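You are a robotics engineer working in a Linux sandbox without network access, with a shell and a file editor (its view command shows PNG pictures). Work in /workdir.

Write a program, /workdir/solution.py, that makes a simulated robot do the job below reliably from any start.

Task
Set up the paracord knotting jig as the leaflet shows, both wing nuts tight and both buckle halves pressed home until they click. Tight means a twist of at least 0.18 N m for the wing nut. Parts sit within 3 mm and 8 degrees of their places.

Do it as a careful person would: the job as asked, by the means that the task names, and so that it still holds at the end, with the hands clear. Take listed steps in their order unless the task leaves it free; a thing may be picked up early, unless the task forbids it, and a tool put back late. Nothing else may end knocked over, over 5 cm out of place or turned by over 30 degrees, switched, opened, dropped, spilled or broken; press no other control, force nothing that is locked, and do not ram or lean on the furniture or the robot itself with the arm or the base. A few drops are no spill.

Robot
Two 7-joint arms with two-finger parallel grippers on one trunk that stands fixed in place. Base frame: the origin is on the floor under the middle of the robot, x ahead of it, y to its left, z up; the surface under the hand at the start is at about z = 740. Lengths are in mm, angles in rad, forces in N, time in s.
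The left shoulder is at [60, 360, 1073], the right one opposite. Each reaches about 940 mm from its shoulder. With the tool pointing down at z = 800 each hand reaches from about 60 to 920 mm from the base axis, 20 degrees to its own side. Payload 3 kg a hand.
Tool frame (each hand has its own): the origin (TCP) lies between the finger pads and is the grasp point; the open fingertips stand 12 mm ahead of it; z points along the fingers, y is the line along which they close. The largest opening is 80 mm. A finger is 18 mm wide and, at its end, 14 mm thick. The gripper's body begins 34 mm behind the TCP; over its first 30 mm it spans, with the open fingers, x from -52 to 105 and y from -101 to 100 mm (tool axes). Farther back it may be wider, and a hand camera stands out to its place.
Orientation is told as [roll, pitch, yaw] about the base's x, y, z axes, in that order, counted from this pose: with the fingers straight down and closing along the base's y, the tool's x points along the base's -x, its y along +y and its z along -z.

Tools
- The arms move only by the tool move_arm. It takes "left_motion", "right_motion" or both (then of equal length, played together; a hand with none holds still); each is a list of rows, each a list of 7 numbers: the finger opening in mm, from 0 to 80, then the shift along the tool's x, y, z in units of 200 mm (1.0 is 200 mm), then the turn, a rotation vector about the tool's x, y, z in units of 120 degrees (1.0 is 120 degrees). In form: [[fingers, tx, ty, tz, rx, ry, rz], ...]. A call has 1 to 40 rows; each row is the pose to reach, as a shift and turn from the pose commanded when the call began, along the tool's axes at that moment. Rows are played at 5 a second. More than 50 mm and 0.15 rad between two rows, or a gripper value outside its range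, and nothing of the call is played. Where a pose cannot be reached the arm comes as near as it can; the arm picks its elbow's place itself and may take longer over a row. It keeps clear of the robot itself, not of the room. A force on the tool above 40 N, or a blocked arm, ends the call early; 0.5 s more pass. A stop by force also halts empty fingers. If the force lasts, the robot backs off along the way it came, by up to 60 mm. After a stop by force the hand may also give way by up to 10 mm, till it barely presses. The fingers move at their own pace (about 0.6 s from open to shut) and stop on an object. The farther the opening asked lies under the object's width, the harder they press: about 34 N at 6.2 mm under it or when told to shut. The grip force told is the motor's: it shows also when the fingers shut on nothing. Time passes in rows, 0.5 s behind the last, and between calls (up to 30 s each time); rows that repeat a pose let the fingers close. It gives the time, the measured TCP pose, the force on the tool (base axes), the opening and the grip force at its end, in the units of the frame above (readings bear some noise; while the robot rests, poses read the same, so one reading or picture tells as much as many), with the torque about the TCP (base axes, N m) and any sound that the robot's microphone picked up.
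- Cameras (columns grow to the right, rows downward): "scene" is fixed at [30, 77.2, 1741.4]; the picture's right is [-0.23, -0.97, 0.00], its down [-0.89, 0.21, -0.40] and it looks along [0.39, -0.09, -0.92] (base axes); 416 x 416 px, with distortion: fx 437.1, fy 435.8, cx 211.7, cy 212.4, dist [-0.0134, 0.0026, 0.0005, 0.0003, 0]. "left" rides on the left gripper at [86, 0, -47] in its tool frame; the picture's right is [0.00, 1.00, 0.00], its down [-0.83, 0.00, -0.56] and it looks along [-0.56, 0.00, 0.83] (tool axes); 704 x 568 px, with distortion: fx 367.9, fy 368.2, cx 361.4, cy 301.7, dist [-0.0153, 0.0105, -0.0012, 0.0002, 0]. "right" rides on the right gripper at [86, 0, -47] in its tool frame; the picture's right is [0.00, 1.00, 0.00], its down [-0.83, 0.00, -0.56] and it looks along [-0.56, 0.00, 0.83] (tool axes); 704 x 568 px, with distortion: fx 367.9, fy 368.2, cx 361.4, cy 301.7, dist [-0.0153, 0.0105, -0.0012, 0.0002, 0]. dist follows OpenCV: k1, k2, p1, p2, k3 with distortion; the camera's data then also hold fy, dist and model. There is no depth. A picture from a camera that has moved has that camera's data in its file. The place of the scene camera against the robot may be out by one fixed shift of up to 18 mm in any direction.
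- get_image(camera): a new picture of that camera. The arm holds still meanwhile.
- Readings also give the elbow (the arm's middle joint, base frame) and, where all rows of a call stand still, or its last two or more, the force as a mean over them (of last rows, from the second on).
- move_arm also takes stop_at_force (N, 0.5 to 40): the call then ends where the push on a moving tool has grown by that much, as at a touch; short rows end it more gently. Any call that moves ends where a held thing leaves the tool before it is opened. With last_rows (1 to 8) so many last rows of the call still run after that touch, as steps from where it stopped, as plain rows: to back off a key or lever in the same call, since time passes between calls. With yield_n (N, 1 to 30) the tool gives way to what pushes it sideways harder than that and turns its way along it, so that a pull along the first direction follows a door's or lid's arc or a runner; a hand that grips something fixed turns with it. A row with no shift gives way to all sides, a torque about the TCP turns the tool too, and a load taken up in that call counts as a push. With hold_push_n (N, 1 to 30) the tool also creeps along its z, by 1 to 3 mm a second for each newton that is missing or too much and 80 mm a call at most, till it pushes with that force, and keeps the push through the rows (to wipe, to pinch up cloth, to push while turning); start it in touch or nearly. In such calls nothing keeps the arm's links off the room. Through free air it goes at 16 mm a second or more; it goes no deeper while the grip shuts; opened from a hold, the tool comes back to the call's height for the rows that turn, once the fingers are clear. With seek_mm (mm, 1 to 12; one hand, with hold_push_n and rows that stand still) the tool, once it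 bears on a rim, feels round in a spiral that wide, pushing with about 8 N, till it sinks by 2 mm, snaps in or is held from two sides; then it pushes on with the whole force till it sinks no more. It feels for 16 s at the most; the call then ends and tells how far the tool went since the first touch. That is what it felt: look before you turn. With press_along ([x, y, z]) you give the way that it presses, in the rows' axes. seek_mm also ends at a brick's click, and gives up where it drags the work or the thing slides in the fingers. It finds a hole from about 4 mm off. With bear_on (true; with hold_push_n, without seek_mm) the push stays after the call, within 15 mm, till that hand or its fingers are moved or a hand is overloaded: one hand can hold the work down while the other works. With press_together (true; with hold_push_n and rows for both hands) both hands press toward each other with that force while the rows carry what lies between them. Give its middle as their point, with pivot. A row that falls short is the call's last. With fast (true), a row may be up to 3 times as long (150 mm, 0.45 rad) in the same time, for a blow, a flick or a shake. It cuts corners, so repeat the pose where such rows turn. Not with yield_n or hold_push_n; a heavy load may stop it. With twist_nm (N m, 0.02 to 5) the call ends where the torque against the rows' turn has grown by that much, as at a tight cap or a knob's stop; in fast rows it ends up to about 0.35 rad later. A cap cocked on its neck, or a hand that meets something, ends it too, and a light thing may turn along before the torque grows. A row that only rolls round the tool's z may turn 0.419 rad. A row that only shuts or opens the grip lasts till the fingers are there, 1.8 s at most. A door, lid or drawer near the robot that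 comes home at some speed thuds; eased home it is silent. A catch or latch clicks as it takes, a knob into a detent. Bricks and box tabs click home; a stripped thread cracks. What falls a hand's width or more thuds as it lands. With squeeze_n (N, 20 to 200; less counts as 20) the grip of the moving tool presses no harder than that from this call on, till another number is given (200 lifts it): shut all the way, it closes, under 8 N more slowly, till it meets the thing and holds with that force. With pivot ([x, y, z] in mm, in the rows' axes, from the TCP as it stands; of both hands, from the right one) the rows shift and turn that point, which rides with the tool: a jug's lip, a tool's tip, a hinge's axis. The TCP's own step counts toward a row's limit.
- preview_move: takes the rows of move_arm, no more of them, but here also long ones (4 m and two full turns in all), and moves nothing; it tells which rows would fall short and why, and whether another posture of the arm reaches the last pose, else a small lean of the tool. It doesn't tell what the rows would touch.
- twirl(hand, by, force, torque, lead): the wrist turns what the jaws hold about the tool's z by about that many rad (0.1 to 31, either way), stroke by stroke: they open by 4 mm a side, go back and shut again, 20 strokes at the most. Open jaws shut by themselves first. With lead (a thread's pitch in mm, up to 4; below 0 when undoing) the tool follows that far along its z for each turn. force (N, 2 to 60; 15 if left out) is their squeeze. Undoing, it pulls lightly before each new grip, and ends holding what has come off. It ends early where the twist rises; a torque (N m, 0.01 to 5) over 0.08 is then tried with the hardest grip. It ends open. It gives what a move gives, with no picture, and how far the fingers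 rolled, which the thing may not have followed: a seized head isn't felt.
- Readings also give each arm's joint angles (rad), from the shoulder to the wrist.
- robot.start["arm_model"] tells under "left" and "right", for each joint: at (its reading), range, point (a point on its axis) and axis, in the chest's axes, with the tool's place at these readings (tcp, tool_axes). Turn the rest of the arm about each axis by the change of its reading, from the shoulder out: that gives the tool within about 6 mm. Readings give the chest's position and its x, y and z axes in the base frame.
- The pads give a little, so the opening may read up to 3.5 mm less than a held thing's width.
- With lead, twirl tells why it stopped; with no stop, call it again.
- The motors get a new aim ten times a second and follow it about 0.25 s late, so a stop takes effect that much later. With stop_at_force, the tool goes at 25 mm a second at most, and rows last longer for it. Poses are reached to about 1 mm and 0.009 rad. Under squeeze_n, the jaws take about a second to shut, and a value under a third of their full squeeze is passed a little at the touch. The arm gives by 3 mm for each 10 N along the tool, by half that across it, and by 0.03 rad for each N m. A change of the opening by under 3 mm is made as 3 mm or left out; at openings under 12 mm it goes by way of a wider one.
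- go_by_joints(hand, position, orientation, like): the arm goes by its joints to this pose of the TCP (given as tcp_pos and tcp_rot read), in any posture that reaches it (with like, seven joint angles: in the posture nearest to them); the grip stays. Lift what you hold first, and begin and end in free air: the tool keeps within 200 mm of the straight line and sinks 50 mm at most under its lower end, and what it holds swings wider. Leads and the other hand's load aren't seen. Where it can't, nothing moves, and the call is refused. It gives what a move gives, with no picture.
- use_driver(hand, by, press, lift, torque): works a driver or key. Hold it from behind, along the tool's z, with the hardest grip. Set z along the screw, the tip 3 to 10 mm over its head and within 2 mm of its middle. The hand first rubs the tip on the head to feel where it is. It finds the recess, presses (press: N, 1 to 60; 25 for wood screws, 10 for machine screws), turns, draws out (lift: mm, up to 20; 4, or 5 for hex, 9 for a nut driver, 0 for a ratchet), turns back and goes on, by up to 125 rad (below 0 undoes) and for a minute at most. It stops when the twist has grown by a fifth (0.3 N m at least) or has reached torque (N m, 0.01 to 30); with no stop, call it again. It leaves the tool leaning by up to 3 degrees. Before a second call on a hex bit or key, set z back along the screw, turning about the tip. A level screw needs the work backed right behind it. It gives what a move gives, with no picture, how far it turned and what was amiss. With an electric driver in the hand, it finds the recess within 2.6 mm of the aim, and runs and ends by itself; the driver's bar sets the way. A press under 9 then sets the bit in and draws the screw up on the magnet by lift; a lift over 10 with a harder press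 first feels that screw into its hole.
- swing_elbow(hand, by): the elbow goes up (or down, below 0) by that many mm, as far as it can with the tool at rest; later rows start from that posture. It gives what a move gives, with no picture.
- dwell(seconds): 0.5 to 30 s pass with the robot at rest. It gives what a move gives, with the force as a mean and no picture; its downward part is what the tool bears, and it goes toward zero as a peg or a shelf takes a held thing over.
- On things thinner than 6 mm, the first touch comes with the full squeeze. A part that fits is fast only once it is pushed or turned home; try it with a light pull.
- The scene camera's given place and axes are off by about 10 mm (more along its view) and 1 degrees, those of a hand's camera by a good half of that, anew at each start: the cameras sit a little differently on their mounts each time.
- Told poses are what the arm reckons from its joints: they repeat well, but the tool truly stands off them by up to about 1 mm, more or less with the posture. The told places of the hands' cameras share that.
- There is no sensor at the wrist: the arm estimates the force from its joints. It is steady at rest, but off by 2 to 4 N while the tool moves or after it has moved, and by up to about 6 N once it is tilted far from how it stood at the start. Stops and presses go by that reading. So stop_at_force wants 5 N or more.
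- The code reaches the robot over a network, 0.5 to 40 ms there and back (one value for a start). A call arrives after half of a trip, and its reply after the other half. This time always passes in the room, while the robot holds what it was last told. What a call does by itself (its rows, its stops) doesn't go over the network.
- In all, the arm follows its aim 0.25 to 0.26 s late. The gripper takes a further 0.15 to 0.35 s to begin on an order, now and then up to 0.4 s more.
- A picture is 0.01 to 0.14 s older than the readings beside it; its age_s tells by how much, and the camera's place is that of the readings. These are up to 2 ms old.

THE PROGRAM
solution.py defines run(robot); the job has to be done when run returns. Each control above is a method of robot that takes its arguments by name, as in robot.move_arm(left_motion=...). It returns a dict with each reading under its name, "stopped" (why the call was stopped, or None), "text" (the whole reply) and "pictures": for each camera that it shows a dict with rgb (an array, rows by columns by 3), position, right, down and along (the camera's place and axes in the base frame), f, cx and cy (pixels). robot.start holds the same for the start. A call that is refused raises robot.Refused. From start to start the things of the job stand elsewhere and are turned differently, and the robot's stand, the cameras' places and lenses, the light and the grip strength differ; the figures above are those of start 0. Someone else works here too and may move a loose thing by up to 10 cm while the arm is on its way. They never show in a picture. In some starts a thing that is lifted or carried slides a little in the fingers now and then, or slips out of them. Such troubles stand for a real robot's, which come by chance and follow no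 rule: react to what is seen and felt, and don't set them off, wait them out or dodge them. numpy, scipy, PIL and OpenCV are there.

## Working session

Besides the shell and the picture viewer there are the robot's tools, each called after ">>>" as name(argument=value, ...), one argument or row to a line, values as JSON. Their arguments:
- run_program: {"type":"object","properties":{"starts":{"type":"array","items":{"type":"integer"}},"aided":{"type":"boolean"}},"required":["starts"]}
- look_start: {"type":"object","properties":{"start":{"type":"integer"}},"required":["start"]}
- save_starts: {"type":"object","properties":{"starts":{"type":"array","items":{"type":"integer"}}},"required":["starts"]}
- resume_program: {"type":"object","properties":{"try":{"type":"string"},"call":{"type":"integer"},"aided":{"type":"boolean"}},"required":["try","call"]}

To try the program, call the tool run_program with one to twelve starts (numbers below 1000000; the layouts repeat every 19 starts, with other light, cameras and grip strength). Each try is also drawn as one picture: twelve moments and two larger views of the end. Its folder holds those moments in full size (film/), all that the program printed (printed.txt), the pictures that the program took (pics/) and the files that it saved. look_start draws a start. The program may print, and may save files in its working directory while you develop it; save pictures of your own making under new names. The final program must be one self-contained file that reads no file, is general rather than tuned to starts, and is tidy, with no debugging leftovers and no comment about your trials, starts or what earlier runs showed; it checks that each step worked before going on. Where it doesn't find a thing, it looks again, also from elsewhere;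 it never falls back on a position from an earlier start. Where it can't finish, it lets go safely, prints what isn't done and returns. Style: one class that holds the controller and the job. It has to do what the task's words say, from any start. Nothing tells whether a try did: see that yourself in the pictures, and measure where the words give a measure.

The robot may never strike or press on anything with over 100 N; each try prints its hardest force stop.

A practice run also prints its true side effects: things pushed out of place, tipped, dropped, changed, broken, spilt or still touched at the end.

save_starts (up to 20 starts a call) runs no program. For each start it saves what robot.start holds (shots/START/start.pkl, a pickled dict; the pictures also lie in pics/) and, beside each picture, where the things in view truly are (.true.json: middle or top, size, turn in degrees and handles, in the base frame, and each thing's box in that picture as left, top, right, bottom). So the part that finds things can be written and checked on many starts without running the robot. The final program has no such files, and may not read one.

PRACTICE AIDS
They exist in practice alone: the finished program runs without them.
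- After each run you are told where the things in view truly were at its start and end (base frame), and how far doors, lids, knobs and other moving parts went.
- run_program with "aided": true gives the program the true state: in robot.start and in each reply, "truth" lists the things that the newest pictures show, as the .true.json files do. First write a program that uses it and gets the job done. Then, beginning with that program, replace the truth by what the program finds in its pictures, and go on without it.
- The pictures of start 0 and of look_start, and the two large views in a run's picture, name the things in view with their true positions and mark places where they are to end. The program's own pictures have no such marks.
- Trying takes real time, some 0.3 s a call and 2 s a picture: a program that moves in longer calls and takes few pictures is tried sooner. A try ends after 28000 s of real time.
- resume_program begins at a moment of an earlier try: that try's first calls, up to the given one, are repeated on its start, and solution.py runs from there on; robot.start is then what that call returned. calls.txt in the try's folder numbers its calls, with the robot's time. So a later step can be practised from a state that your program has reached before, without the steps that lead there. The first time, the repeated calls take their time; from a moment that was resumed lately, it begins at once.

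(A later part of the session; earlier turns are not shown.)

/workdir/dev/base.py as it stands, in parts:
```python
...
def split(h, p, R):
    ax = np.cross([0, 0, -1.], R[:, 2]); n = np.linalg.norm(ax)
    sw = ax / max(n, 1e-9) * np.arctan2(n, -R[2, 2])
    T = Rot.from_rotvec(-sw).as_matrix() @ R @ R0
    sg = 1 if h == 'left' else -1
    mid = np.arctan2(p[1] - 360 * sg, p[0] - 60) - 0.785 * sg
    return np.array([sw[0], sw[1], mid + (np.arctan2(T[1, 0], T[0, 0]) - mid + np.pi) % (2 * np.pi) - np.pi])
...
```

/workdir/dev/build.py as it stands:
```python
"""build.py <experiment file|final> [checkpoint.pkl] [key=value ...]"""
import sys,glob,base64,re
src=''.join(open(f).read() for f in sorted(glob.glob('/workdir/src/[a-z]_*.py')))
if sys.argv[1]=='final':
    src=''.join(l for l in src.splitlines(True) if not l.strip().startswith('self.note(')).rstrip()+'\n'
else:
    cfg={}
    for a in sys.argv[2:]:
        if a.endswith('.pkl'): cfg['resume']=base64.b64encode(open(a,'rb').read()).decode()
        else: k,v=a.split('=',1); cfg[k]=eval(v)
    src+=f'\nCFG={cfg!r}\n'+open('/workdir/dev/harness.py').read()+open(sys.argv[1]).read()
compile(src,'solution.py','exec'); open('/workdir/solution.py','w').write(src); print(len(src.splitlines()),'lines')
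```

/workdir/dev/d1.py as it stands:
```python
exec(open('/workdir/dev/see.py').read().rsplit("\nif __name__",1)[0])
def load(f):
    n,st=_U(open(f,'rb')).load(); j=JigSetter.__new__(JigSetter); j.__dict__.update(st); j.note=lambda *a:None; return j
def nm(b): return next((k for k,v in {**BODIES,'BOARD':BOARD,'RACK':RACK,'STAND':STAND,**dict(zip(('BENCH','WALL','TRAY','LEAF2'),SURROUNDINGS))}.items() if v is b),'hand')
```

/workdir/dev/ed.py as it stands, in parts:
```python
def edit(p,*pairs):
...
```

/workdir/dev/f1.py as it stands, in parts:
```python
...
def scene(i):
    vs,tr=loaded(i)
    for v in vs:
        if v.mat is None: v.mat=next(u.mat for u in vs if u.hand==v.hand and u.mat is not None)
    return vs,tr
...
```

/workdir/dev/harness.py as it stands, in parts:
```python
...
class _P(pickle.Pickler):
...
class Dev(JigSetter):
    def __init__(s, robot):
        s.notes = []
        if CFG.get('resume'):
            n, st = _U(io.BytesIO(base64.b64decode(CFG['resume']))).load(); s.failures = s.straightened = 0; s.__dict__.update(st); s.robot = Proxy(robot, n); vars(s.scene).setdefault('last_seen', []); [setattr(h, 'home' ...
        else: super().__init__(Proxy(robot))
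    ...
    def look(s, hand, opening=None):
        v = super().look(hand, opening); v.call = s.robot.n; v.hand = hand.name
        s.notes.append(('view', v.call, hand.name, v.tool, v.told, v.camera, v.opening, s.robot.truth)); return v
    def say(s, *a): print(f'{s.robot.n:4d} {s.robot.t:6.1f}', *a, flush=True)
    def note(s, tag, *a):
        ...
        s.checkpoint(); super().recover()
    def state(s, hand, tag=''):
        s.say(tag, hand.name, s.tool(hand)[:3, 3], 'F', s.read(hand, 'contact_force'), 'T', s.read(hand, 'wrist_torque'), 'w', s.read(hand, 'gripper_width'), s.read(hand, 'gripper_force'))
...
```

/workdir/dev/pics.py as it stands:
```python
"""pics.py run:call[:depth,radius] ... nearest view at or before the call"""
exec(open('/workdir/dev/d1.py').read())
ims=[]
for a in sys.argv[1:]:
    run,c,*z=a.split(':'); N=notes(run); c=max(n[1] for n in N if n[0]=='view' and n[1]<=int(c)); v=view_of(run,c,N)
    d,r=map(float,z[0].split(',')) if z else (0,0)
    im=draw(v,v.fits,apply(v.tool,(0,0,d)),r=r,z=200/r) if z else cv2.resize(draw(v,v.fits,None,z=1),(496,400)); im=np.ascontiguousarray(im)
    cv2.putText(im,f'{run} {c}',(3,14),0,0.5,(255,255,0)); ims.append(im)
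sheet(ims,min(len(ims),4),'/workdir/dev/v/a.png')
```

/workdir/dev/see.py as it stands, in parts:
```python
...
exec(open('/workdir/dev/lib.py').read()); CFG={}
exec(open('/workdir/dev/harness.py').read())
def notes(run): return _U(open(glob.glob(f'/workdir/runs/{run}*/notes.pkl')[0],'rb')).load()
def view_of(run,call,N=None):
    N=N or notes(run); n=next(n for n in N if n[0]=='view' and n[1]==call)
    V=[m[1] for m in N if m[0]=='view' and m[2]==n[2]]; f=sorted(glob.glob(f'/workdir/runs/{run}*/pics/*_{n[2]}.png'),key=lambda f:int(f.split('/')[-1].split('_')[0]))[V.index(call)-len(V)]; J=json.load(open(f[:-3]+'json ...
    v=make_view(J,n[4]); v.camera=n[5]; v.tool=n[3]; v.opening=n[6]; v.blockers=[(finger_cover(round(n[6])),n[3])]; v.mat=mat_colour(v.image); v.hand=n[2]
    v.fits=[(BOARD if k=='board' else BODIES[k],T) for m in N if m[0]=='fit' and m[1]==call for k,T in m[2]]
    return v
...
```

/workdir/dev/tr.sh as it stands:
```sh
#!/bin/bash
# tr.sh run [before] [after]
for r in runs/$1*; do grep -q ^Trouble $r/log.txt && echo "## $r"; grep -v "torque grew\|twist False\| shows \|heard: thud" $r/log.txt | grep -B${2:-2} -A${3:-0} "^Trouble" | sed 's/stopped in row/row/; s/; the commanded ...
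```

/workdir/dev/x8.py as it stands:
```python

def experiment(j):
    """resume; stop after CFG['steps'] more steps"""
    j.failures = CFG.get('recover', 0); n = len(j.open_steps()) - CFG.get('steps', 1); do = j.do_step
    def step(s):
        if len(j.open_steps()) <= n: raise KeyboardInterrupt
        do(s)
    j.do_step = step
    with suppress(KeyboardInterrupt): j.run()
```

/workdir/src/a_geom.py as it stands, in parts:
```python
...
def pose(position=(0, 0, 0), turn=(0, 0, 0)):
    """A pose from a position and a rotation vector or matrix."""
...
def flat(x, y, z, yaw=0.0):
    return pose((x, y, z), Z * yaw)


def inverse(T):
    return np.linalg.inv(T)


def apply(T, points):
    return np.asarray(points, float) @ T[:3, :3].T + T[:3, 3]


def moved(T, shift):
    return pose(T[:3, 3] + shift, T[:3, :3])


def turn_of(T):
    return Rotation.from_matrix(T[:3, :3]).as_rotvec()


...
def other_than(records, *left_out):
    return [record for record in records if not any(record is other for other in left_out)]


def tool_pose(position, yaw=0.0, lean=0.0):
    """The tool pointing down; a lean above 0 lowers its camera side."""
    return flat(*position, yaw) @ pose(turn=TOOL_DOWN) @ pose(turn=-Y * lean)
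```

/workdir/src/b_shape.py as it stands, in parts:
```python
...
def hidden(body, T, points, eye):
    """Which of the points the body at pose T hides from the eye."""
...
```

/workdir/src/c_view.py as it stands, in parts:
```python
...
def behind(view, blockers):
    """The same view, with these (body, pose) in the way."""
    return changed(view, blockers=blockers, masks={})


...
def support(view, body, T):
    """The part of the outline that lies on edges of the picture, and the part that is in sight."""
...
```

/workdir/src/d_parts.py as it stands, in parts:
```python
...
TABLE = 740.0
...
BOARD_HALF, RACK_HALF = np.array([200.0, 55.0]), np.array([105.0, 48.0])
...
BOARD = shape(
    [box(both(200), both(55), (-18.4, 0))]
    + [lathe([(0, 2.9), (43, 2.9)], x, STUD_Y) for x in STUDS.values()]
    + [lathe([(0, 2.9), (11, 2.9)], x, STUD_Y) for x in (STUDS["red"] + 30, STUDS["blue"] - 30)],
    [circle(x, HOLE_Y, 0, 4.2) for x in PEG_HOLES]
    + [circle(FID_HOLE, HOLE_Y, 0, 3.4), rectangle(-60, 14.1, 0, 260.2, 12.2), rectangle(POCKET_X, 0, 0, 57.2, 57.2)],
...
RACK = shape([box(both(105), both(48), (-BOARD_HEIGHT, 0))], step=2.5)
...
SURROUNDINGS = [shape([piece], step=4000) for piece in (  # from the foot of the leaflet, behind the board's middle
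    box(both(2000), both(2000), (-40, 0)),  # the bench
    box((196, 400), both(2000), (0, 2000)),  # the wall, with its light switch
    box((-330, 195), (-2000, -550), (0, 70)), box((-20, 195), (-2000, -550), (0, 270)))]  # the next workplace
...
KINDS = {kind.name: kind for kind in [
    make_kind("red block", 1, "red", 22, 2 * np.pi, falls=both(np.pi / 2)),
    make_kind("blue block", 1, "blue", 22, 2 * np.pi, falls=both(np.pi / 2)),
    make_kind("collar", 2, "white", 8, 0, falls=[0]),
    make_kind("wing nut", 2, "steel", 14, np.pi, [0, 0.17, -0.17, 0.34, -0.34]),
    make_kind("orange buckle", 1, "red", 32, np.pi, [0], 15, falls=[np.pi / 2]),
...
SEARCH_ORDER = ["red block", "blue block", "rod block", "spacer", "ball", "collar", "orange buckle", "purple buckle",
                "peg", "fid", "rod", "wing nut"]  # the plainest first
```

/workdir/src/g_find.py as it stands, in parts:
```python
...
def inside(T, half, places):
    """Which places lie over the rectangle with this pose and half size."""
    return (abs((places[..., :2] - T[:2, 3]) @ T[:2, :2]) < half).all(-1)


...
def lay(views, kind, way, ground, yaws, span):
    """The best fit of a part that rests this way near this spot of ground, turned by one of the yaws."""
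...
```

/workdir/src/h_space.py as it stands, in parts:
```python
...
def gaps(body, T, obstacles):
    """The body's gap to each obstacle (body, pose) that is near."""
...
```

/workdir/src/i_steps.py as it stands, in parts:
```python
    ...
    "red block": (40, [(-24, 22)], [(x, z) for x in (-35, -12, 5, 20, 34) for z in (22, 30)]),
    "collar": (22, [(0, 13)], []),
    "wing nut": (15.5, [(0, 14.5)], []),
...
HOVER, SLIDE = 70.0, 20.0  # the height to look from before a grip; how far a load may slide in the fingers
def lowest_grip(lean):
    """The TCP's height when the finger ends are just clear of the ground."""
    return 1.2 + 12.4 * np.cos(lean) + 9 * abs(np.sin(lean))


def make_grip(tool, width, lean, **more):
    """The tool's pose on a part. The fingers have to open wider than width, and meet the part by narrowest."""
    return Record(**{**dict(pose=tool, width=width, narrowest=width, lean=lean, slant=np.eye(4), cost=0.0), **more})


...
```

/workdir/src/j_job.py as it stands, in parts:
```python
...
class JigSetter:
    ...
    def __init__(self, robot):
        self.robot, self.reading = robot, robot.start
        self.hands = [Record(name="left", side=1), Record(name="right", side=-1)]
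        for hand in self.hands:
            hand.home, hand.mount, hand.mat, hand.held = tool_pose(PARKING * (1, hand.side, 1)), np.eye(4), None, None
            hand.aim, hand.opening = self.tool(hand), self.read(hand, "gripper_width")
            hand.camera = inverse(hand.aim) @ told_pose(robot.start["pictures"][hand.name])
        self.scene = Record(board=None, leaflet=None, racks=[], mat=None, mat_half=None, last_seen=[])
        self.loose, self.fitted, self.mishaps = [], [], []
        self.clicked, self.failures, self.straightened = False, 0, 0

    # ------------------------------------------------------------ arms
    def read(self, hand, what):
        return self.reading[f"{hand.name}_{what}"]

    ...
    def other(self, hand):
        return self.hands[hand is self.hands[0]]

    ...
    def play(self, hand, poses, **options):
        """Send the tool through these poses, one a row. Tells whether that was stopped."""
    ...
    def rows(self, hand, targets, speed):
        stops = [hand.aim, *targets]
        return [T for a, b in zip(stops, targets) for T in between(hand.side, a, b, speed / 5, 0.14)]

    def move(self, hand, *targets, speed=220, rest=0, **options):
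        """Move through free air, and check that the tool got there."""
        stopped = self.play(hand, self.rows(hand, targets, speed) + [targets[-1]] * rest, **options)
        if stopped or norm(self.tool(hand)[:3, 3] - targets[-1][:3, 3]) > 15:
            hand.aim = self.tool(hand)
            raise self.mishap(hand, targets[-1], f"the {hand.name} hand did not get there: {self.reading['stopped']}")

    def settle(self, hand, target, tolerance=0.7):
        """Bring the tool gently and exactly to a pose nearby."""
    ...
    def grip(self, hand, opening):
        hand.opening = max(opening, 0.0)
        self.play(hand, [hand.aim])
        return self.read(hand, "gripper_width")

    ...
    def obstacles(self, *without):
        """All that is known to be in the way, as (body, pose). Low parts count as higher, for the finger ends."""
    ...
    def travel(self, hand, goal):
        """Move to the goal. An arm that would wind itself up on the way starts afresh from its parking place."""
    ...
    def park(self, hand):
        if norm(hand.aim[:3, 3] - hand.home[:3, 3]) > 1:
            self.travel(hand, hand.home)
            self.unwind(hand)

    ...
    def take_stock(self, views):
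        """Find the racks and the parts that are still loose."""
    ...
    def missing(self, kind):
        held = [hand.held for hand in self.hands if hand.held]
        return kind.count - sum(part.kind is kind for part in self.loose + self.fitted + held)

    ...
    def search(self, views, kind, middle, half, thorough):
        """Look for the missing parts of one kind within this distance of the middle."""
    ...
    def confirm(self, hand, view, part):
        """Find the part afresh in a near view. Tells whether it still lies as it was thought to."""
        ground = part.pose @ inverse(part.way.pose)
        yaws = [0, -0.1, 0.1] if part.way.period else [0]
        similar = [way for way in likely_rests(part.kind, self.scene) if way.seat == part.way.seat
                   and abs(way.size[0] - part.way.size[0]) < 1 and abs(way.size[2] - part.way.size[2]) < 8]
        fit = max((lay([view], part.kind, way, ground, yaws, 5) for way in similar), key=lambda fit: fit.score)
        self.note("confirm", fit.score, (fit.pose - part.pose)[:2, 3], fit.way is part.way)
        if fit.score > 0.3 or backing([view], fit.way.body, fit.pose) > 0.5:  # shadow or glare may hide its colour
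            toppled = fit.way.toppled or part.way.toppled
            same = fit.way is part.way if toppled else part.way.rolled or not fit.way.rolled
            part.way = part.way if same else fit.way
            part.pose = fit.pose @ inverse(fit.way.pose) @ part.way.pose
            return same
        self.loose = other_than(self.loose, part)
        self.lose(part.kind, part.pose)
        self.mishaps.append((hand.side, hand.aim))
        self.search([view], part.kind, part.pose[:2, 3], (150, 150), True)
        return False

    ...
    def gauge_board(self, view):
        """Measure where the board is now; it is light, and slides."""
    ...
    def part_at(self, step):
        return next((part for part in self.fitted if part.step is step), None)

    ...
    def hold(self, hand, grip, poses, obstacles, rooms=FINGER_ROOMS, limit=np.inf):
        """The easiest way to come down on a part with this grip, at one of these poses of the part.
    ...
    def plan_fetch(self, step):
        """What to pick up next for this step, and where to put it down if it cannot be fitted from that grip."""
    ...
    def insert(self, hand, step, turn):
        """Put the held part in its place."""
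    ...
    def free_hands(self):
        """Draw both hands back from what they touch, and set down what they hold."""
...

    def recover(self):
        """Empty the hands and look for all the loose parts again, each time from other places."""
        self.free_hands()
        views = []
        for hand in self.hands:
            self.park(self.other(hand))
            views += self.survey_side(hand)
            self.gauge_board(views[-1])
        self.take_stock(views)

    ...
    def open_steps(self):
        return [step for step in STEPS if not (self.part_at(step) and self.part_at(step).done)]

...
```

```bash
cd /workdir; export OMP_NUM_THREADS=1 OPENBLAS_NUM_THREADS=1; cat > /tmp/e2.py <<'EOF'
import sys
sys.path.insert(0,'dev'); from ed import edit
edit('j_job',
('''        fit = max((lay([view], part.kind, way, ground, yaws, 5) for way in similar), key=lambda fit: fit.score)
''','''        slabs = [(BOARD, self.scene.board)] + [(RACK, T) for T in self.scene.racks]
        sights = [view] + [behind(view, view.blockers + slabs)] * int(ground[2, 3] < TABLE + 15)  # they may hide its foot
        fits = [lay([sight], part.kind, way, ground, yaws, 5) for sight in sights for way in similar]
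        fit = max(fits, key=lambda fit: fit.score)
'''),
('''    def recover(self):
        """Empty the hands and look for all the loose parts again, each time from other places."""
        self.free_hands()
''','''    def trapped(self, kind):
        """The places behind the board where a part of this kind lies; after a long search, where it may be hidden."""
        board, places = self.scene.board, [part.pose[:3, 3] for part in self.loose if part.kind is kind]
        if self.failures > 3 and self.missing(kind):
            return [place for lost, place in self.scene.last_seen if lost is kind] + [board[:3, 3]]
        local = apply(inverse(board), np.reshape(places, (-1, 3)))
        return [place for place, (x, y, _) in zip(places, local) if abs(x) < 215 and y * np.sign(board[0, 1]) > 50]

    def widen_gap(self, place):
        """Hook the fingers behind the board, between its middle and this place, and draw it away from the leaflet."""
        board, back = self.scene.board, np.sign(self.scene.board[0, 1])
        along = np.clip(apply(inverse(board), place)[0] / 3, -60, 60)
        hooks = [board @ flat(along + x, back * (BOARD_HALF[1] + 9 + gap), -7, back * np.pi / 2)
                 for x in (0, 30, -30, 60, -60) for gap in (3, 6)]
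        grips = [make_grip(tool_pose(Z * lowest_grip(lean), 0, lean), 50, lean) for lean in (0, 0.18, 0.35)]
        plan = min((self.hold(hand, grip, hooks, self.obstacles(), [10]) for hand in self.hands for grip in grips),
                   key=lambda option: option.cost)
        if plan.cost == np.inf:
            raise RuntimeError("the fingers do not fit behind the board")
        hand = plan.hand
        self.park(self.other(hand))
        self.travel(hand, moved(plan.pose @ plan.grip.pose, Z * HOVER))
        self.gauge_board(self.look(hand, plan.opening))
        hook = self.scene.board @ inverse(board) @ plan.pose @ plan.grip.pose
        self.settle(hand, moved(hook, Z * 15))
        self.move(hand, hook, speed=15, stop_at_force=7)
        self.widened = True
        self.play(hand, self.rows(hand, [moved(hook, -X * 35)], 20), stop_at_force=20)
        self.move(hand, moved(hand.aim, X * 6), moved(hand.aim, X * 6 + Z * HOVER), speed=60)
        self.scene.board = moved(self.scene.board, -X * 28)
        self.gauge_board(self.look(hand))

    def recover(self):
        """Empty the hands and look for all the loose parts again, each time from other places."""
        self.free_hands()
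        places = [place for step in self.open_steps()[:1] for place in self.trapped(step.kind)]
        if places and self.failures > 1 and not self.widened:
            with suppress(RuntimeError):
                self.widen_gap(places[0])
            self.free_hands()
'''),
('''        self.clicked, self.failures, self.straightened = False, 0, 0
''','''        self.clicked, self.widened, self.failures, self.straightened = False, False, 0, 0
'''),
)
edit('i_steps',('''    "collar": (22, [(0, 13)], []),''','''    "collar": (22, [(0, 13)], [(0, 16.5)]),'''))
edit('/workdir/dev/harness.py',("s.failures = s.straightened = 0;","s.failures = s.straightened = s.widened = 0;"),
("    def state(s, hand","""    def widen_gap(s, place):
        b = s.scene.board; s.say('widen', place.round())
        try: super().widen_gap(place)
        except RuntimeError as e: s.say('widen failed', str(e)); raise
        s.say('widened', (s.scene.board - b)[:3, 3], np.degrees(turn_of(inverse(b) @ s.scene.board))[2])
    def state(s, hand"""))
EOF
python /tmp/e2.py; awk 'length>120 {print FILENAME": "FNR": "length}' src/*.py; python - <<'EOF'
exec(open('/workdir/dev/d1.py').read())
run='053_start2471'; N=notes(run)
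for ck,c in ((459,466),(507,511),(287,291)):
    j=load(f'/workdir/runs/{run}/ck{ck}.pkl'); j.note=lambda *a:print(a); v=view_of(run,c,N); p=[p for p in j.loose if p.kind.name=='collar'][0]
    print(j.failures,j.confirm(j.hands[v.hand=='right'],v,p), j.trapped(p.kind))
j=load(f'/workdir/runs/{run}/ck336.pkl')
for f in (1,2,3):
    j.failures=f
    try: p=j.plan_fetch(j.open_steps()[0]); print(f,p.hand.name,p.cost,p.grip.lean,p.grip.pose[:3,3])
    except RuntimeError as e: print(f,e)
EOF
```

```text
src/j_job.py: 290: 122
('confirm', np.float64(0.09227277371983589), array([-0.29,  0.11]), True)
6 False []
('confirm', np.float64(0.10518284117626772), array([0.42, 0.44]), True)
7 False []
('confirm', np.float64(0.5975213463904284), array([0.84, 0.15]), True)
2 True [array([584.24, -25.67, 750.34])]
1 the collar cannot be reached
2 the collar cannot be reached
3 left 6.317490599614942 0.18 [ 0.   0.  16.5]
```

```bash
cd /workdir; export OMP_NUM_THREADS=1 OPENBLAS_NUM_THREADS=1; python - <<'EOF'
exec(open('/workdir/dev/d1.py').read())
run='053_start2471'; N=notes(run)
for ck,c in ((459,466),(507,511),(287,291)):
    j=load(f'/workdir/runs/{run}/ck{ck}.pkl'); v=view_of(run,c,N); p=[p for p in j.loose if p.kind.name=='collar'][0]
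    s=behind(v,v.blockers+[(BOARD,j.scene.board)])
    for w in (v,s):
        f=lay([w],p.kind,p.way,p.pose@inverse(p.way.pose),[0],5); print(c,round(f.score,2),np.round(support(w,f.way.body,f.pose),2),f.pose[:3,3].round(1))
    # wrong places
    print('   off',[np.round(support(s,p.way.body,lay([s],p.kind,p.way,moved(p.pose,Y*d)@inverse(p.way.pose),[0],5).pose),2).tolist() for d in (-40,-28,28,40)])
EOF
```

```text
466 0.09 [0.31 1.  ] [585.6 -24.5 740.6]
466 0.0 [0.51 0.44] [585.8 -24.6 740.6]
   off [[0.19, 0.56], [0.17, 0.44], [0.28, 0.42], [0.19, 0.42]]
511 0.09 [0.3 1. ] [586.3 -24.2 740.6]
511 0.11 [0.6  0.46] [586.3 -24.2 740.6]
   off [[0.37, 0.36], [0.36, 0.42], [0.21, 0.44], [0.25, 0.43]]
291 0.45 [0.45 1.  ] [585.8 -25.4 750.3]
291 0.6 [0.62 0.78] [584.2 -25.7 750.3]
   off [[0.35, 1.0], [0.45, 0.88], [0.48, 0.6], [0.32, 0.59]]
```

```bash
cd /workdir; export OMP_NUM_THREADS=1 OPENBLAS_NUM_THREADS=1; cat > /tmp/e3.py <<'EOF'
import sys
sys.path.insert(0,'dev'); from ed import edit
edit('j_job',
(('''        slabs = [(BOARD, self.scene.board)] + [(RACK''','''        self.note("confirm"'''),
'''        fit = max((lay([view], part.kind, way, ground, yaws, 5) for way in similar), key=lambda fit: fit.score)
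'''),
(('''    def trapped(self, kind):''','''    def widen_gap'''),
'''    def trapped(self, kind):
        """The places behind the board where a part of this kind was seen; after a long search, where it may hide."""
        board, lost = self.scene.board, self.missing(kind) > 0
        places = [part.pose[:3, 3] for part in self.loose if part.kind is kind]
        places += [place for other, place in self.scene.last_seen if other is kind and lost]
        gap = board @ pose(Y * np.sign(board[0, 1]) * (BOARD_HALF[1] + 25))
        return [place for place in places if inside(gap, (215, 28), place)] + [gap[:3, 3]] * (lost and self.failures > 3)

'''))
EOF
python /tmp/e3.py; awk 'length>120 {print FILENAME": "FNR": "length}' src/*.py; python dev/build.py dev/x8.py runs/053_start2471/ck194.pkl steps=1 recover=1 verbose=1
```

```text
src/j_job.py: 875: 121
2162 lines
```

>>> resume_program(
  try="053_start2471",
  call=194,
)

```text
start 2471: the program ran to its end; ended at 590 s after 167 calls; force stops 0; side effects: none; picture: runs/054_start2471/film.png
truly, at the start (base frame, mm): jig board middle [522.0, 135.0, 772.0], turned -91.0 degrees; red end block middle [338.0, 253.0, 763.0], turned -109.0 degrees; nylon collar middle [701.0, 462.0, 744.0], turned 14.0 degrees; blue end block middle [335.0, 53.0, 764.0], turned 113.0 degrees; nylon collar middle [557.0, -99.0, 744.0], turned 39.0 degrees; rod block middle [362.0, 154.0, 758.0], turned -167.0 degrees; knotting rod middle [532.0, 434.0, 792.0], turned -90.0 degrees; cord peg middle [288.0, 395.0, 760.0], turned -73.0 degrees; knotting rod middle [532.0, 386.0, 792.0], turned -90.0 degrees; cord peg middle [429.0, 482.0, 760.0], turned 172.0 degrees; knotting rod middle [482.0, 434.0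, 792.0], turned -90.0 degrees; cord peg middle [482.0, 483.0, 760.0], turned 24.0 degrees; knotting rod middle [482.0, 386.0, 792.0], turned -90.0 degrees; cord peg middle [430.0, 205.0, 760.0], turned -177.0 degrees; core ball middle [410.0, -61.0, 754.0], turned 58.0 degrees; rod spacer middle [414.0, 38.0, 745.0], turned -103.0 degrees
truly, at the end (base frame, mm): jig board middle [500.0, 136.0, 772.0], turned -95.0 degrees; red end block middle [492.0, 284.0, 783.0], turned -95.0 degrees; nylon collar middle [495.0, 312.0, 790.0], turned 11.0 degrees; blue end block middle [475.0, 94.0, 784.0], turned 85.0 degrees; nylon collar middle [472.0, 66.0, 790.0], turned 28.0 degrees; rod block middle [362.0, 154.0, 758.0], turned -167.0 degrees; knotting rod middle [532.0, 434.0, 792.0], turned -90.0 degrees; cord peg middle [288.0, 395.0, 760.0], turned -73.0 degrees; knotting rod middle [532.0, 386.0, 792.0], turned -90.0 degrees; cord peg middle [429.0, 482.0, 760.0], turned 172.0 degrees; knotting rod middle [482.0, 434.0, 792.0], turned -90.0 degrees; cord peg middle [482.0, 483.0, 760.0], turned 24.0 degrees; knotting rod middle [482.0, 386.0, 792.0], turned -90.0 degrees; cord peg middle [430.0, 205.0, 760.0], turned -177.0 degrees; core ball middle [410.0, -61.0, 754.0], turned 58.0 degrees; rod spacer middle [410.0, 38.0, 745.0], turned -97.0 degrees
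 235  345.0 place collar 0.14 [4.14 3.4  8.  ]
 235  345.0 stock [522. 135.] 2 rod75 spa77 bal63 ora72 pur65 peg67 peg59 peg59 peg57 fid80 rod64 rod59 rod57 rod54 win58 col38 MISSING ['wing nut']
 235  345.0 == 3 collar
 235  345.0 plan collar [473. 519. 752.] left cost 10.78 lean 0.00 yaw -1.31
 242  383.6 confirm 0.19 [-4.31  4.31] True
Trouble: the collar was not found
 283  433.6 place collar 0.12 [2.37 2.92 8.  ]
 283  433.6 stock [523. 135.] 2 rod65 spa67 bal62 ora67 pur63 peg64 peg59 peg54 peg53 fid74 rod64 rod59 rod53 rod46 win58 win58 col46 MISSING []
 283  433.6 == 3 collar
Trouble: the collar cannot be reached
 289  473.0 widen [589. -25. 758.]
 299  490.7 board 0.82 [-1.1   6.15  0.  ] [ 0.   0.  -4.4]
 299  490.7 widened [-21.91   1.2    0.  ] -4.382867205665388
 340  533.6 place collar 0.13 [ 0.58  3.96 16.  ]
 340  533.6 stock [500. 136.] 2 rod74 spa69 bal61 col58 ora68 pur65 peg62 peg57 peg56 peg55 fid83 rod65 rod62 rod60 rod56 win59 win50 MISSING []
 340  533.6 == 3 collar
 340  533.6 plan collar [583. -26. 741.] right cost 5.72 lean 0.18 yaw -0.00
 353  577.7 load 0.76 [-0.93 -0.    0.55] [ 0.   0.2 -0. ] 1.1
 355  582.1 mouth False 13.39
 356  583.7 lower 3.39 [-0.73  0.13 -3.31]
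 357  586.1 feel -0.01 [0.02 0.41 0.01]
 361  589.6 shows 0.86 0.91 [-0.3 -0.1  0.1] [ 0.1  0.  -0. ]
```

```bash
cd /workdir; export OMP_NUM_THREADS=1 OPENBLAS_NUM_THREADS=1; cat > /tmp/e4.py <<'EOF'
import sys
sys.path.insert(0,'dev'); from ed import edit
edit('j_job',
('''        for name in SEARCH_ORDER:
            self.search(views, KINDS[name], middle, (330, 520), True)
''','''        for name in sorted(SEARCH_ORDER, key=wanted.count):
            self.search(views, KINDS[name], middle, (330, 520), True)
'''),
('''        return [place for place in places if inside(gap, (215, 28), place)] + [gap[:3, 3]] * (lost and self.failures > 3)
''','''        places = [place for place in places if inside(gap, (215, 28), place)]
        return places + [gap[:3, 3]] * (lost and self.failures > 3)
'''))
EOF
python /tmp/e4.py; python - <<'EOF'
exec(open('/workdir/dev/d1.py').read())
run='053_start2471'; N=notes(run); j=load(f'/workdir/runs/{run}/ck235.pkl'); j0=load(f'/workdir/runs/{run}/ck194.pkl'); j.loose=j0.loose
views=[view_of(run,n[1],N) for n in N if n[0]=='view' and 194<n[1]<=235]; j.take_stock(views)
print([(p.kind.name[:3],round(float(p.score),2),p.pose[:3,3].round()) for p in j.loose if p.kind.name in ('collar','wing nut')])
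EOF
dev/tr.sh 053_start7035 4 5; dev/tr.sh 053_start11596 4 4; dev/tr.sh 053_start3612 4 4;  dev/tr.sh 053_start5894 3 4
```

```text
[('win', 0.63, array([340., -47., 748.])), ('win', 0.65, array([483., 534., 748.]))]
## runs/053_start7035
 123 191.2 feel -0.39 [0.41 -0.38 0.4 ]
 127 194.6 == 2 collar
 127 194.6 plan collar [296. -28. 740.] left cost 3.34 lean 0.00 yaw -1.57
 134 205.9 touch 7.47
Trouble: the fingers met something on the way to the collar
 175 249.2 place collar 0.16 [4.35 0.56 8. ]
 175 249.2 place collar 0.15 [4.2 4.57 12. ]
 175 249.2 stock [509. 25.] 2 rod80 spa80 bal67 col80 col76 ora74 pur64 peg74 peg71 peg71 peg70 fid84 rod73 rod71 rod71 rod70 win6
 175 249.2 == 2 collar
 175 249.2 plan collar [328. -40. 740.] left cost 3.67 lean 0.00 yaw 0.00
 369 648.7 plan wing nut [369. -41. 747.] left cost 9.84 lean 0.18 yaw 0.53
 [379 move_arm] row 1 (left hand): the held thing left the tool
 [380 move_arm] row 1 (left hand): the held thing left the tool
 380 661.4 width 24.6 34.5 [353.2 -50. 758.4]
Trouble: the left hand missed the wing nut
 421 707.8 place wing nut 0.23 [-2.83 2.85 0. ]
 421 707.8 stock [510. 26.] 2 rod75 spa75 bal69 ora74 pur66 peg72 peg71 peg69 peg67 fid83 rod74 rod74 rod70 rod68 win57 MISSING []
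 421 707.8 == 5 wing nut
 421 707.8 plan wing nut [367. -43. 747.] left cost 6.68 lean -0.60 yaw -2.44
 439 767.5 plan wing nut [360. -44. 740.] right cost 3.49 lean 0.00 yaw 1.57
## runs/053_start11596
 171 255.4 confirm 0.05 [-4.75 -1.06] True
 171 255.4 plan wing nut [532. -120. 747.] left cost 5.04 lean 0.50 yaw 0.30
 175 280.3 confirm 0.46 [0.65 2.9 ] False
 179 286.6 touch 31.44
Trouble: the fingers met something on the way to the wing nut
 220 331.7 place wing nut 0.25 [1.93 -3.88 0. ]
 220 331.7 place wing nut 0.26 [-2.82 2.29 0. ]
 220 331.7 stock [710. 25.] 2 rod69 spa73 bal54 ora72 pur73 peg73 peg69 peg62 peg61 fid83 rod63 rod62 rod61 rod60 win56 win62 MISS
 220 331.7 == 4 wing nut
 235 385.2 plan wing nut [525. 63. 747.] left cost 5.34 lean 0.35 yaw 1.05
 242 397.0 confirm 0.48 [-2.4 3.36] False
 242 397.0 plan wing nut [523. 67. 747.] right cost 9.98 lean 0.18 yaw 1.14
 [259 move_arm] row 3 (right hand): the held thing left the tool
Trouble: row 3 (right hand): the held thing left the tool
 305 485.0 place wing nut 0.22 [-3.75 -1.19 0. ]
 305 485.0 place wing nut 0.24 [-3.76 2.39 2. ]
 305 485.0 stock [710. 25.] 2 rod69 spa70 bal57 ora72 pur65 peg71 peg69 peg67 peg65 fid82 rod73 rod59 rod57 rod57 win56 win59 MISS
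 305 485.0 == 4 wing nut
 443 803.6 plan wing nut [567. 74. 747.] left cost 15.16 lean 0.00 yaw -1.57
 461 848.4 plan wing nut [529. 29. 747.] right cost 4.96 lean 0.35 yaw -0.52
 468 859.5 confirm 0.4 [-1.49 3.03] True
 471 865.4 width 26.2 35.4 [513.4 45.1 756.2]
Trouble: the right hand missed the wing nut
 512 913.5 place wing nut 0.25 [-2.98 2.37 0. ]
 512 913.5 stock [709. 24.] 2 rod72 spa70 bal58 ora73 pur74 peg72 peg71 peg65 peg62 fid85 rod68 rod67 rod62 rod60 win58 MISSING []
 512 913.5 == 5 wing nut
 512 913.5 plan wing nut [532. 30. 747.] left cost 6.63 lean 0.18 yaw -0.92
 944 1701.9 lower 0.57 [-0.37 -0.36 -0.65]
 948 1705.3 == 18 peg
 948 1705.3 plan peg [580. 415. 740.] left cost 2.84 lean 0.00 yaw -1.31
 [960 move_arm] row 4 (left hand): the held thing left the tool
Trouble: row 4 (left hand): the held thing left the tool
1001 1768.5 place peg 0.09 [-1.83 -3.51 0. ]
1001 1768.5 stock [711. 24.] 2 peg64 fid83 MISSING []
1001 1768.5 == 18 peg
1001 1768.5 plan peg [746. 404. 747.] left cost 1.56 lean 0.00 yaw -1.58
## runs/053_start3612
 512 925.5 unload 816.1 [0.1, 1.9, 3.4]
 516 928.6 == 8 rod block
 516 928.6 plan rod block [409. 5. 740.] right cost 2.70 lean 0.00 yaw -0.09
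 527 948.5 width 47.5 56.0 [408.9 4.4 778.6]
Trouble: the right hand missed the rod block
 568 994.3 place rod block 0.24 [-0.71 0.53 14. ]
 568 994.3 stock [559. -27.] 2 rod84 spa79 bal79 peg72 peg70 peg64 peg64 fid81 rod73 rod70 rod65 rod62 MISSING []
 568 994.3 == 8 rod block
 568 994.3 plan rod block [361. 75. 740.] left cost 2.70 lean 0.00 yaw -0.01
## runs/053_start5894
 447 866.2 unload 821.8 [1.2, 1.4, 2.4]
 451 869.3 == 7 purple buckle
 451 869.3 plan purple buckle [355. -315. 745.] right cost 3.68 lean 0.00 yaw -0.95
Trouble: row 10 (right hand): the held thing left the tool
 507 934.4 place purple buckle 0.07 [-2.87 3.17 0. ]
 507 934.4 stock [560. -24.] 2 rod84 spa77 bal65 pur63 peg68 peg67 peg66 peg64 rod71 rod71 rod66 rod65 fid80 MISSING []
 507 934.4 == 7 purple buckle
 507 934.4 plan purple buckle [341. -125. 745.] left cost 3.88 lean 0.00 yaw -0.49
 642 1164.7 == 12 rod
 642 1164.7 plan rod [510. 251. 745.] left cost 1.44 lean 0.00 yaw -1.05
 654 1186.5 width 5.1 10.0 [509.6 252.1 843.1]
Trouble: the rod does not sit in the left hand
 701 1238.2 place rod 0.1 [-2.31 1.2 0.01]
 701 1238.2 place rod 0.07 [-2.85 4.41 10. ]
 701 1238.2 stock [560. -25.] 2 spa77 peg69 peg68 peg64 peg62 rod70 rod63 fid80 MISSING []
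 701 1238.2 == 12 rod
```

```bash
cd /workdir; export OMP_NUM_THREADS=1 OPENBLAS_NUM_THREADS=1; cat dev/jj.py | head -12; python dev/jj.py 053_start11596 172 182; python dev/pics.py 053_start11596:171 053_start11596:175
```

```text
import sys; sys.path.insert(0,'/workdir/dev')
import pickle,numpy as np
class U(pickle.Unpickler):
    def persistent_load(s,p): return p
run,a,b,h=sys.argv[1],int(sys.argv[2]),int(sys.argv[3]),sys.argv[4]
N=U(open(f'/workdir/runs/{run}/notes.pkl','rb')).load()
for n,r in N[-1][2]:
    if a<=n<=b:
        for i in ([0,1] if h=='b' else [h=='r']): print(n,'lr'[i],np.round(r[i][0]),np.round(r[i][1],2),np.round(r[i][2],2))Traceback (most recent call last):
  File "/workdir/dev/jj.py", line 5, in <module>
    run,a,b,h=sys.argv[1],int(sys.argv[2]),int(sys.argv[3]),sys.argv[4]
                                                            ~~~~~~~~^^^
IndexError: list index out of range
```

View /workdir/dev/v/a.png

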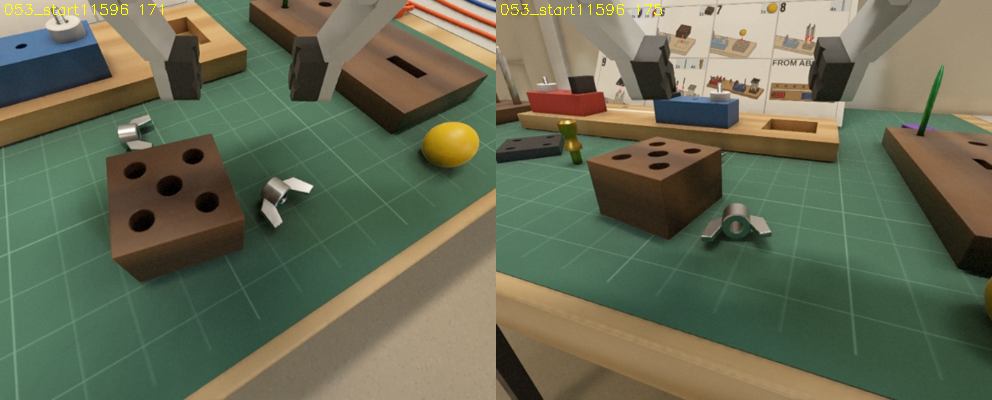

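```bash
cd /workdir; export OMP_NUM_THREADS=1 OPENBLAS_NUM_THREADS=1; cat > dev/t45.py <<'EOF'
"""t45 seed count: plans with the wanted part moved at random"""
exec(open('/workdir/dev/d1.py').read())
import time, traceback
rng=np.random.default_rng(int(sys.argv[1])); cks=sorted(glob.glob('/workdir/runs/05[13]*/ck*.pkl')); t0=time.time(); n=0; cl=0
while time.time()-t0<float(sys.argv[2]):
    f=cks[rng.integers(len(cks))]; j=load(f); j.failures=0; j.mishaps=[]
    if not j.open_steps() or any(h.held for h in j.hands): continue
    st=j.open_steps()[0]; P=[p for p in j.loose if p.kind is st.kind]
    if not P or j.part_at(st) or (P[0].way.seat and rng.random()<0.8): continue
    p=P[0]; j.loose=other_than(j.loose,*P[1:])
    if p.way.seat: p.way=st.kind.lying
    obs=[o for o in j.obstacles(p) if o[0] is not SURROUNDINGS[0]]
    for _ in range(50):
        a=rng.uniform(0,7); xy=p.pose[:2,3]+rng.uniform(50,100)*np.array([np.cos(a),np.sin(a)]); T=flat(*xy,j.scene.board[2,3]-20,rng.uniform(0,7))@p.way.pose
        if inside(j.scene.mat,j.scene.mat_half-15,xy) and gaps(p.kind.body,T,obs).min()>6 and not inside(j.scene.leaflet@pose((100,0,0)),(100,212),xy): break
    else: continue
    p.pose=T; n+=1; res=[]
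    for j.failures in (0,3):
        t=time.time()
        try:
            pl=j.plan_fetch(st); res.append('ok' if pl.part is p else 'clear '+pl.part.kind.name); break
        except RuntimeError as e: res.append(str(e))
        except Exception: res.append('CRASH '+traceback.format_exc()[-300:])
    if res!=['ok']:
        near=sorted((round(gaps(p.kind.body,T,[o]).min()),nm(o[0])) for o in obs)[:3]
        print(f.split('/',3)[3],st.kind.name,'up' if p.way.upright else 'lying',xy.round(),(xy-j.scene.board[:2,3]).round(),near,res,bool(j.trapped(st.kind)),flush=True)
        b=io.BytesIO(); _P(b).dump((0,{k:v for k,v in vars(j).items() if k!='note'})); open(f'/tmp/case_{sys.argv[1]}_{n}.pkl','wb').write(b.getvalue()); print('  case',n)
print(n,'cases')
EOF
(timeout 560 python dev/t45.py 1 480 > /tmp/t45_1.txt 2>&1 &) ; timeout 560 python dev/t45.py 2 480 > /tmp/t45_2.txt 2>&1; sleep 10; cat /tmp/t45_?.txt | cut -c1-260
```

```text
051_start130/ck497.pkl orange buckle lying [ 952. -230.] [ 240. -254.] [(19, 'WALL'), (99, 'BOARD'), (99, 'LEAF2')] ['the orange buckle cannot be reached', 'the orange buckle cannot be reached'] False
  case 50
053_start11596/ck105.pkl collar up [940. 310.] [230. 287.] [(99, 'BOARD'), (99, 'LEAF2'), (99, 'RACK')] ['the collar cannot be reached', 'the collar cannot be reached'] False
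  case 52
053_start12746/ck706.pkl peg up [893. 258.] [182. 234.] [(18, 'STAND'), (99, 'BOARD'), (99, 'LEAF2')] ['the peg cannot be reached', 'ok'] False
  case 54
053_start11596/ck129.pkl collar up [906. 293.] [195. 269.] [(99, 'BOARD'), (99, 'LEAF2'), (99, 'RACK')] ['the collar cannot be reached', 'the collar cannot be reached'] False
  case 114
051_start129/ck288.pkl wing nut lying [568. 359.] [ 73. 270.] [(6, 'RACK'), (12, 'STAND'), (99, 'BOARD')] ['the wing nut cannot be reached', 'the wing nut cannot be reached'] False
  case 135
051_start126/ck303.pkl wing nut lying [825. 207.] [218. 281.] [(99, 'BOARD'), (99, 'LEAF2'), (99, 'RACK')] ['the wing nut cannot be reached', 'the wing nut cannot be reached'] False
  case 147
051_start126/ck159.pkl collar up [729. 165.] [119. 240.] [(14, 'STAND'), (17, 'wing nut'), (99, 'BOARD')] ['the collar cannot be reached', 'ok'] False
  case 232
051_start122/ck268.pkl wing nut lying [511. 494.] [  2. 369.] [(8, 'RACK'), (9, 'peg'), (99, 'BOARD')] ['clear peg'] False
  case 245
279 cases
053_start11596/ck129.pkl collar up [922. 285.] [212. 261.] [(99, 'BOARD'), (99, 'LEAF2'), (99, 'RACK')] ['the collar cannot be reached', 'the collar cannot be reached'] False
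  case 12
051_start130/ck497.pkl orange buckle lying [ 963. -307.] [ 252. -331.] [(16, 'WALL'), (99, 'BOARD'), (99, 'LEAF2')] ['the orange buckle cannot be reached', 'the orange buckle cannot be reached'] False
  case 21
053_start12746/ck424.pkl orange buckle lying [ 952. -249.] [ 241. -275.] [(23, 'WALL'), (99, 'BOARD'), (99, 'LEAF2')] ['the orange buckle cannot be reached', 'the orange buckle cannot be reached'] False
  case 87
053_start7035/ck820.pkl peg up [720. 278.] [209. 254.] [(12, 'STAND'), (99, 'BOARD'), (99, 'LEAF2')] ['the peg cannot be reached', 'the peg cannot be reached'] False
  case 97
053_start9323/ck124.pkl collar up [646. 201.] [137. 225.] [(16, 'peg'), (99, 'BOARD'), (99, 'LEAF2')] ['clear peg'] False
  case 121
053_start13888/ck151.pkl wing nut lying [587. 253.] [ 77. 228.] [(8, 'STAND'), (12, 'peg'), (24, 'BOARD')] ['clear peg'] False
  case 183
254 cases
```

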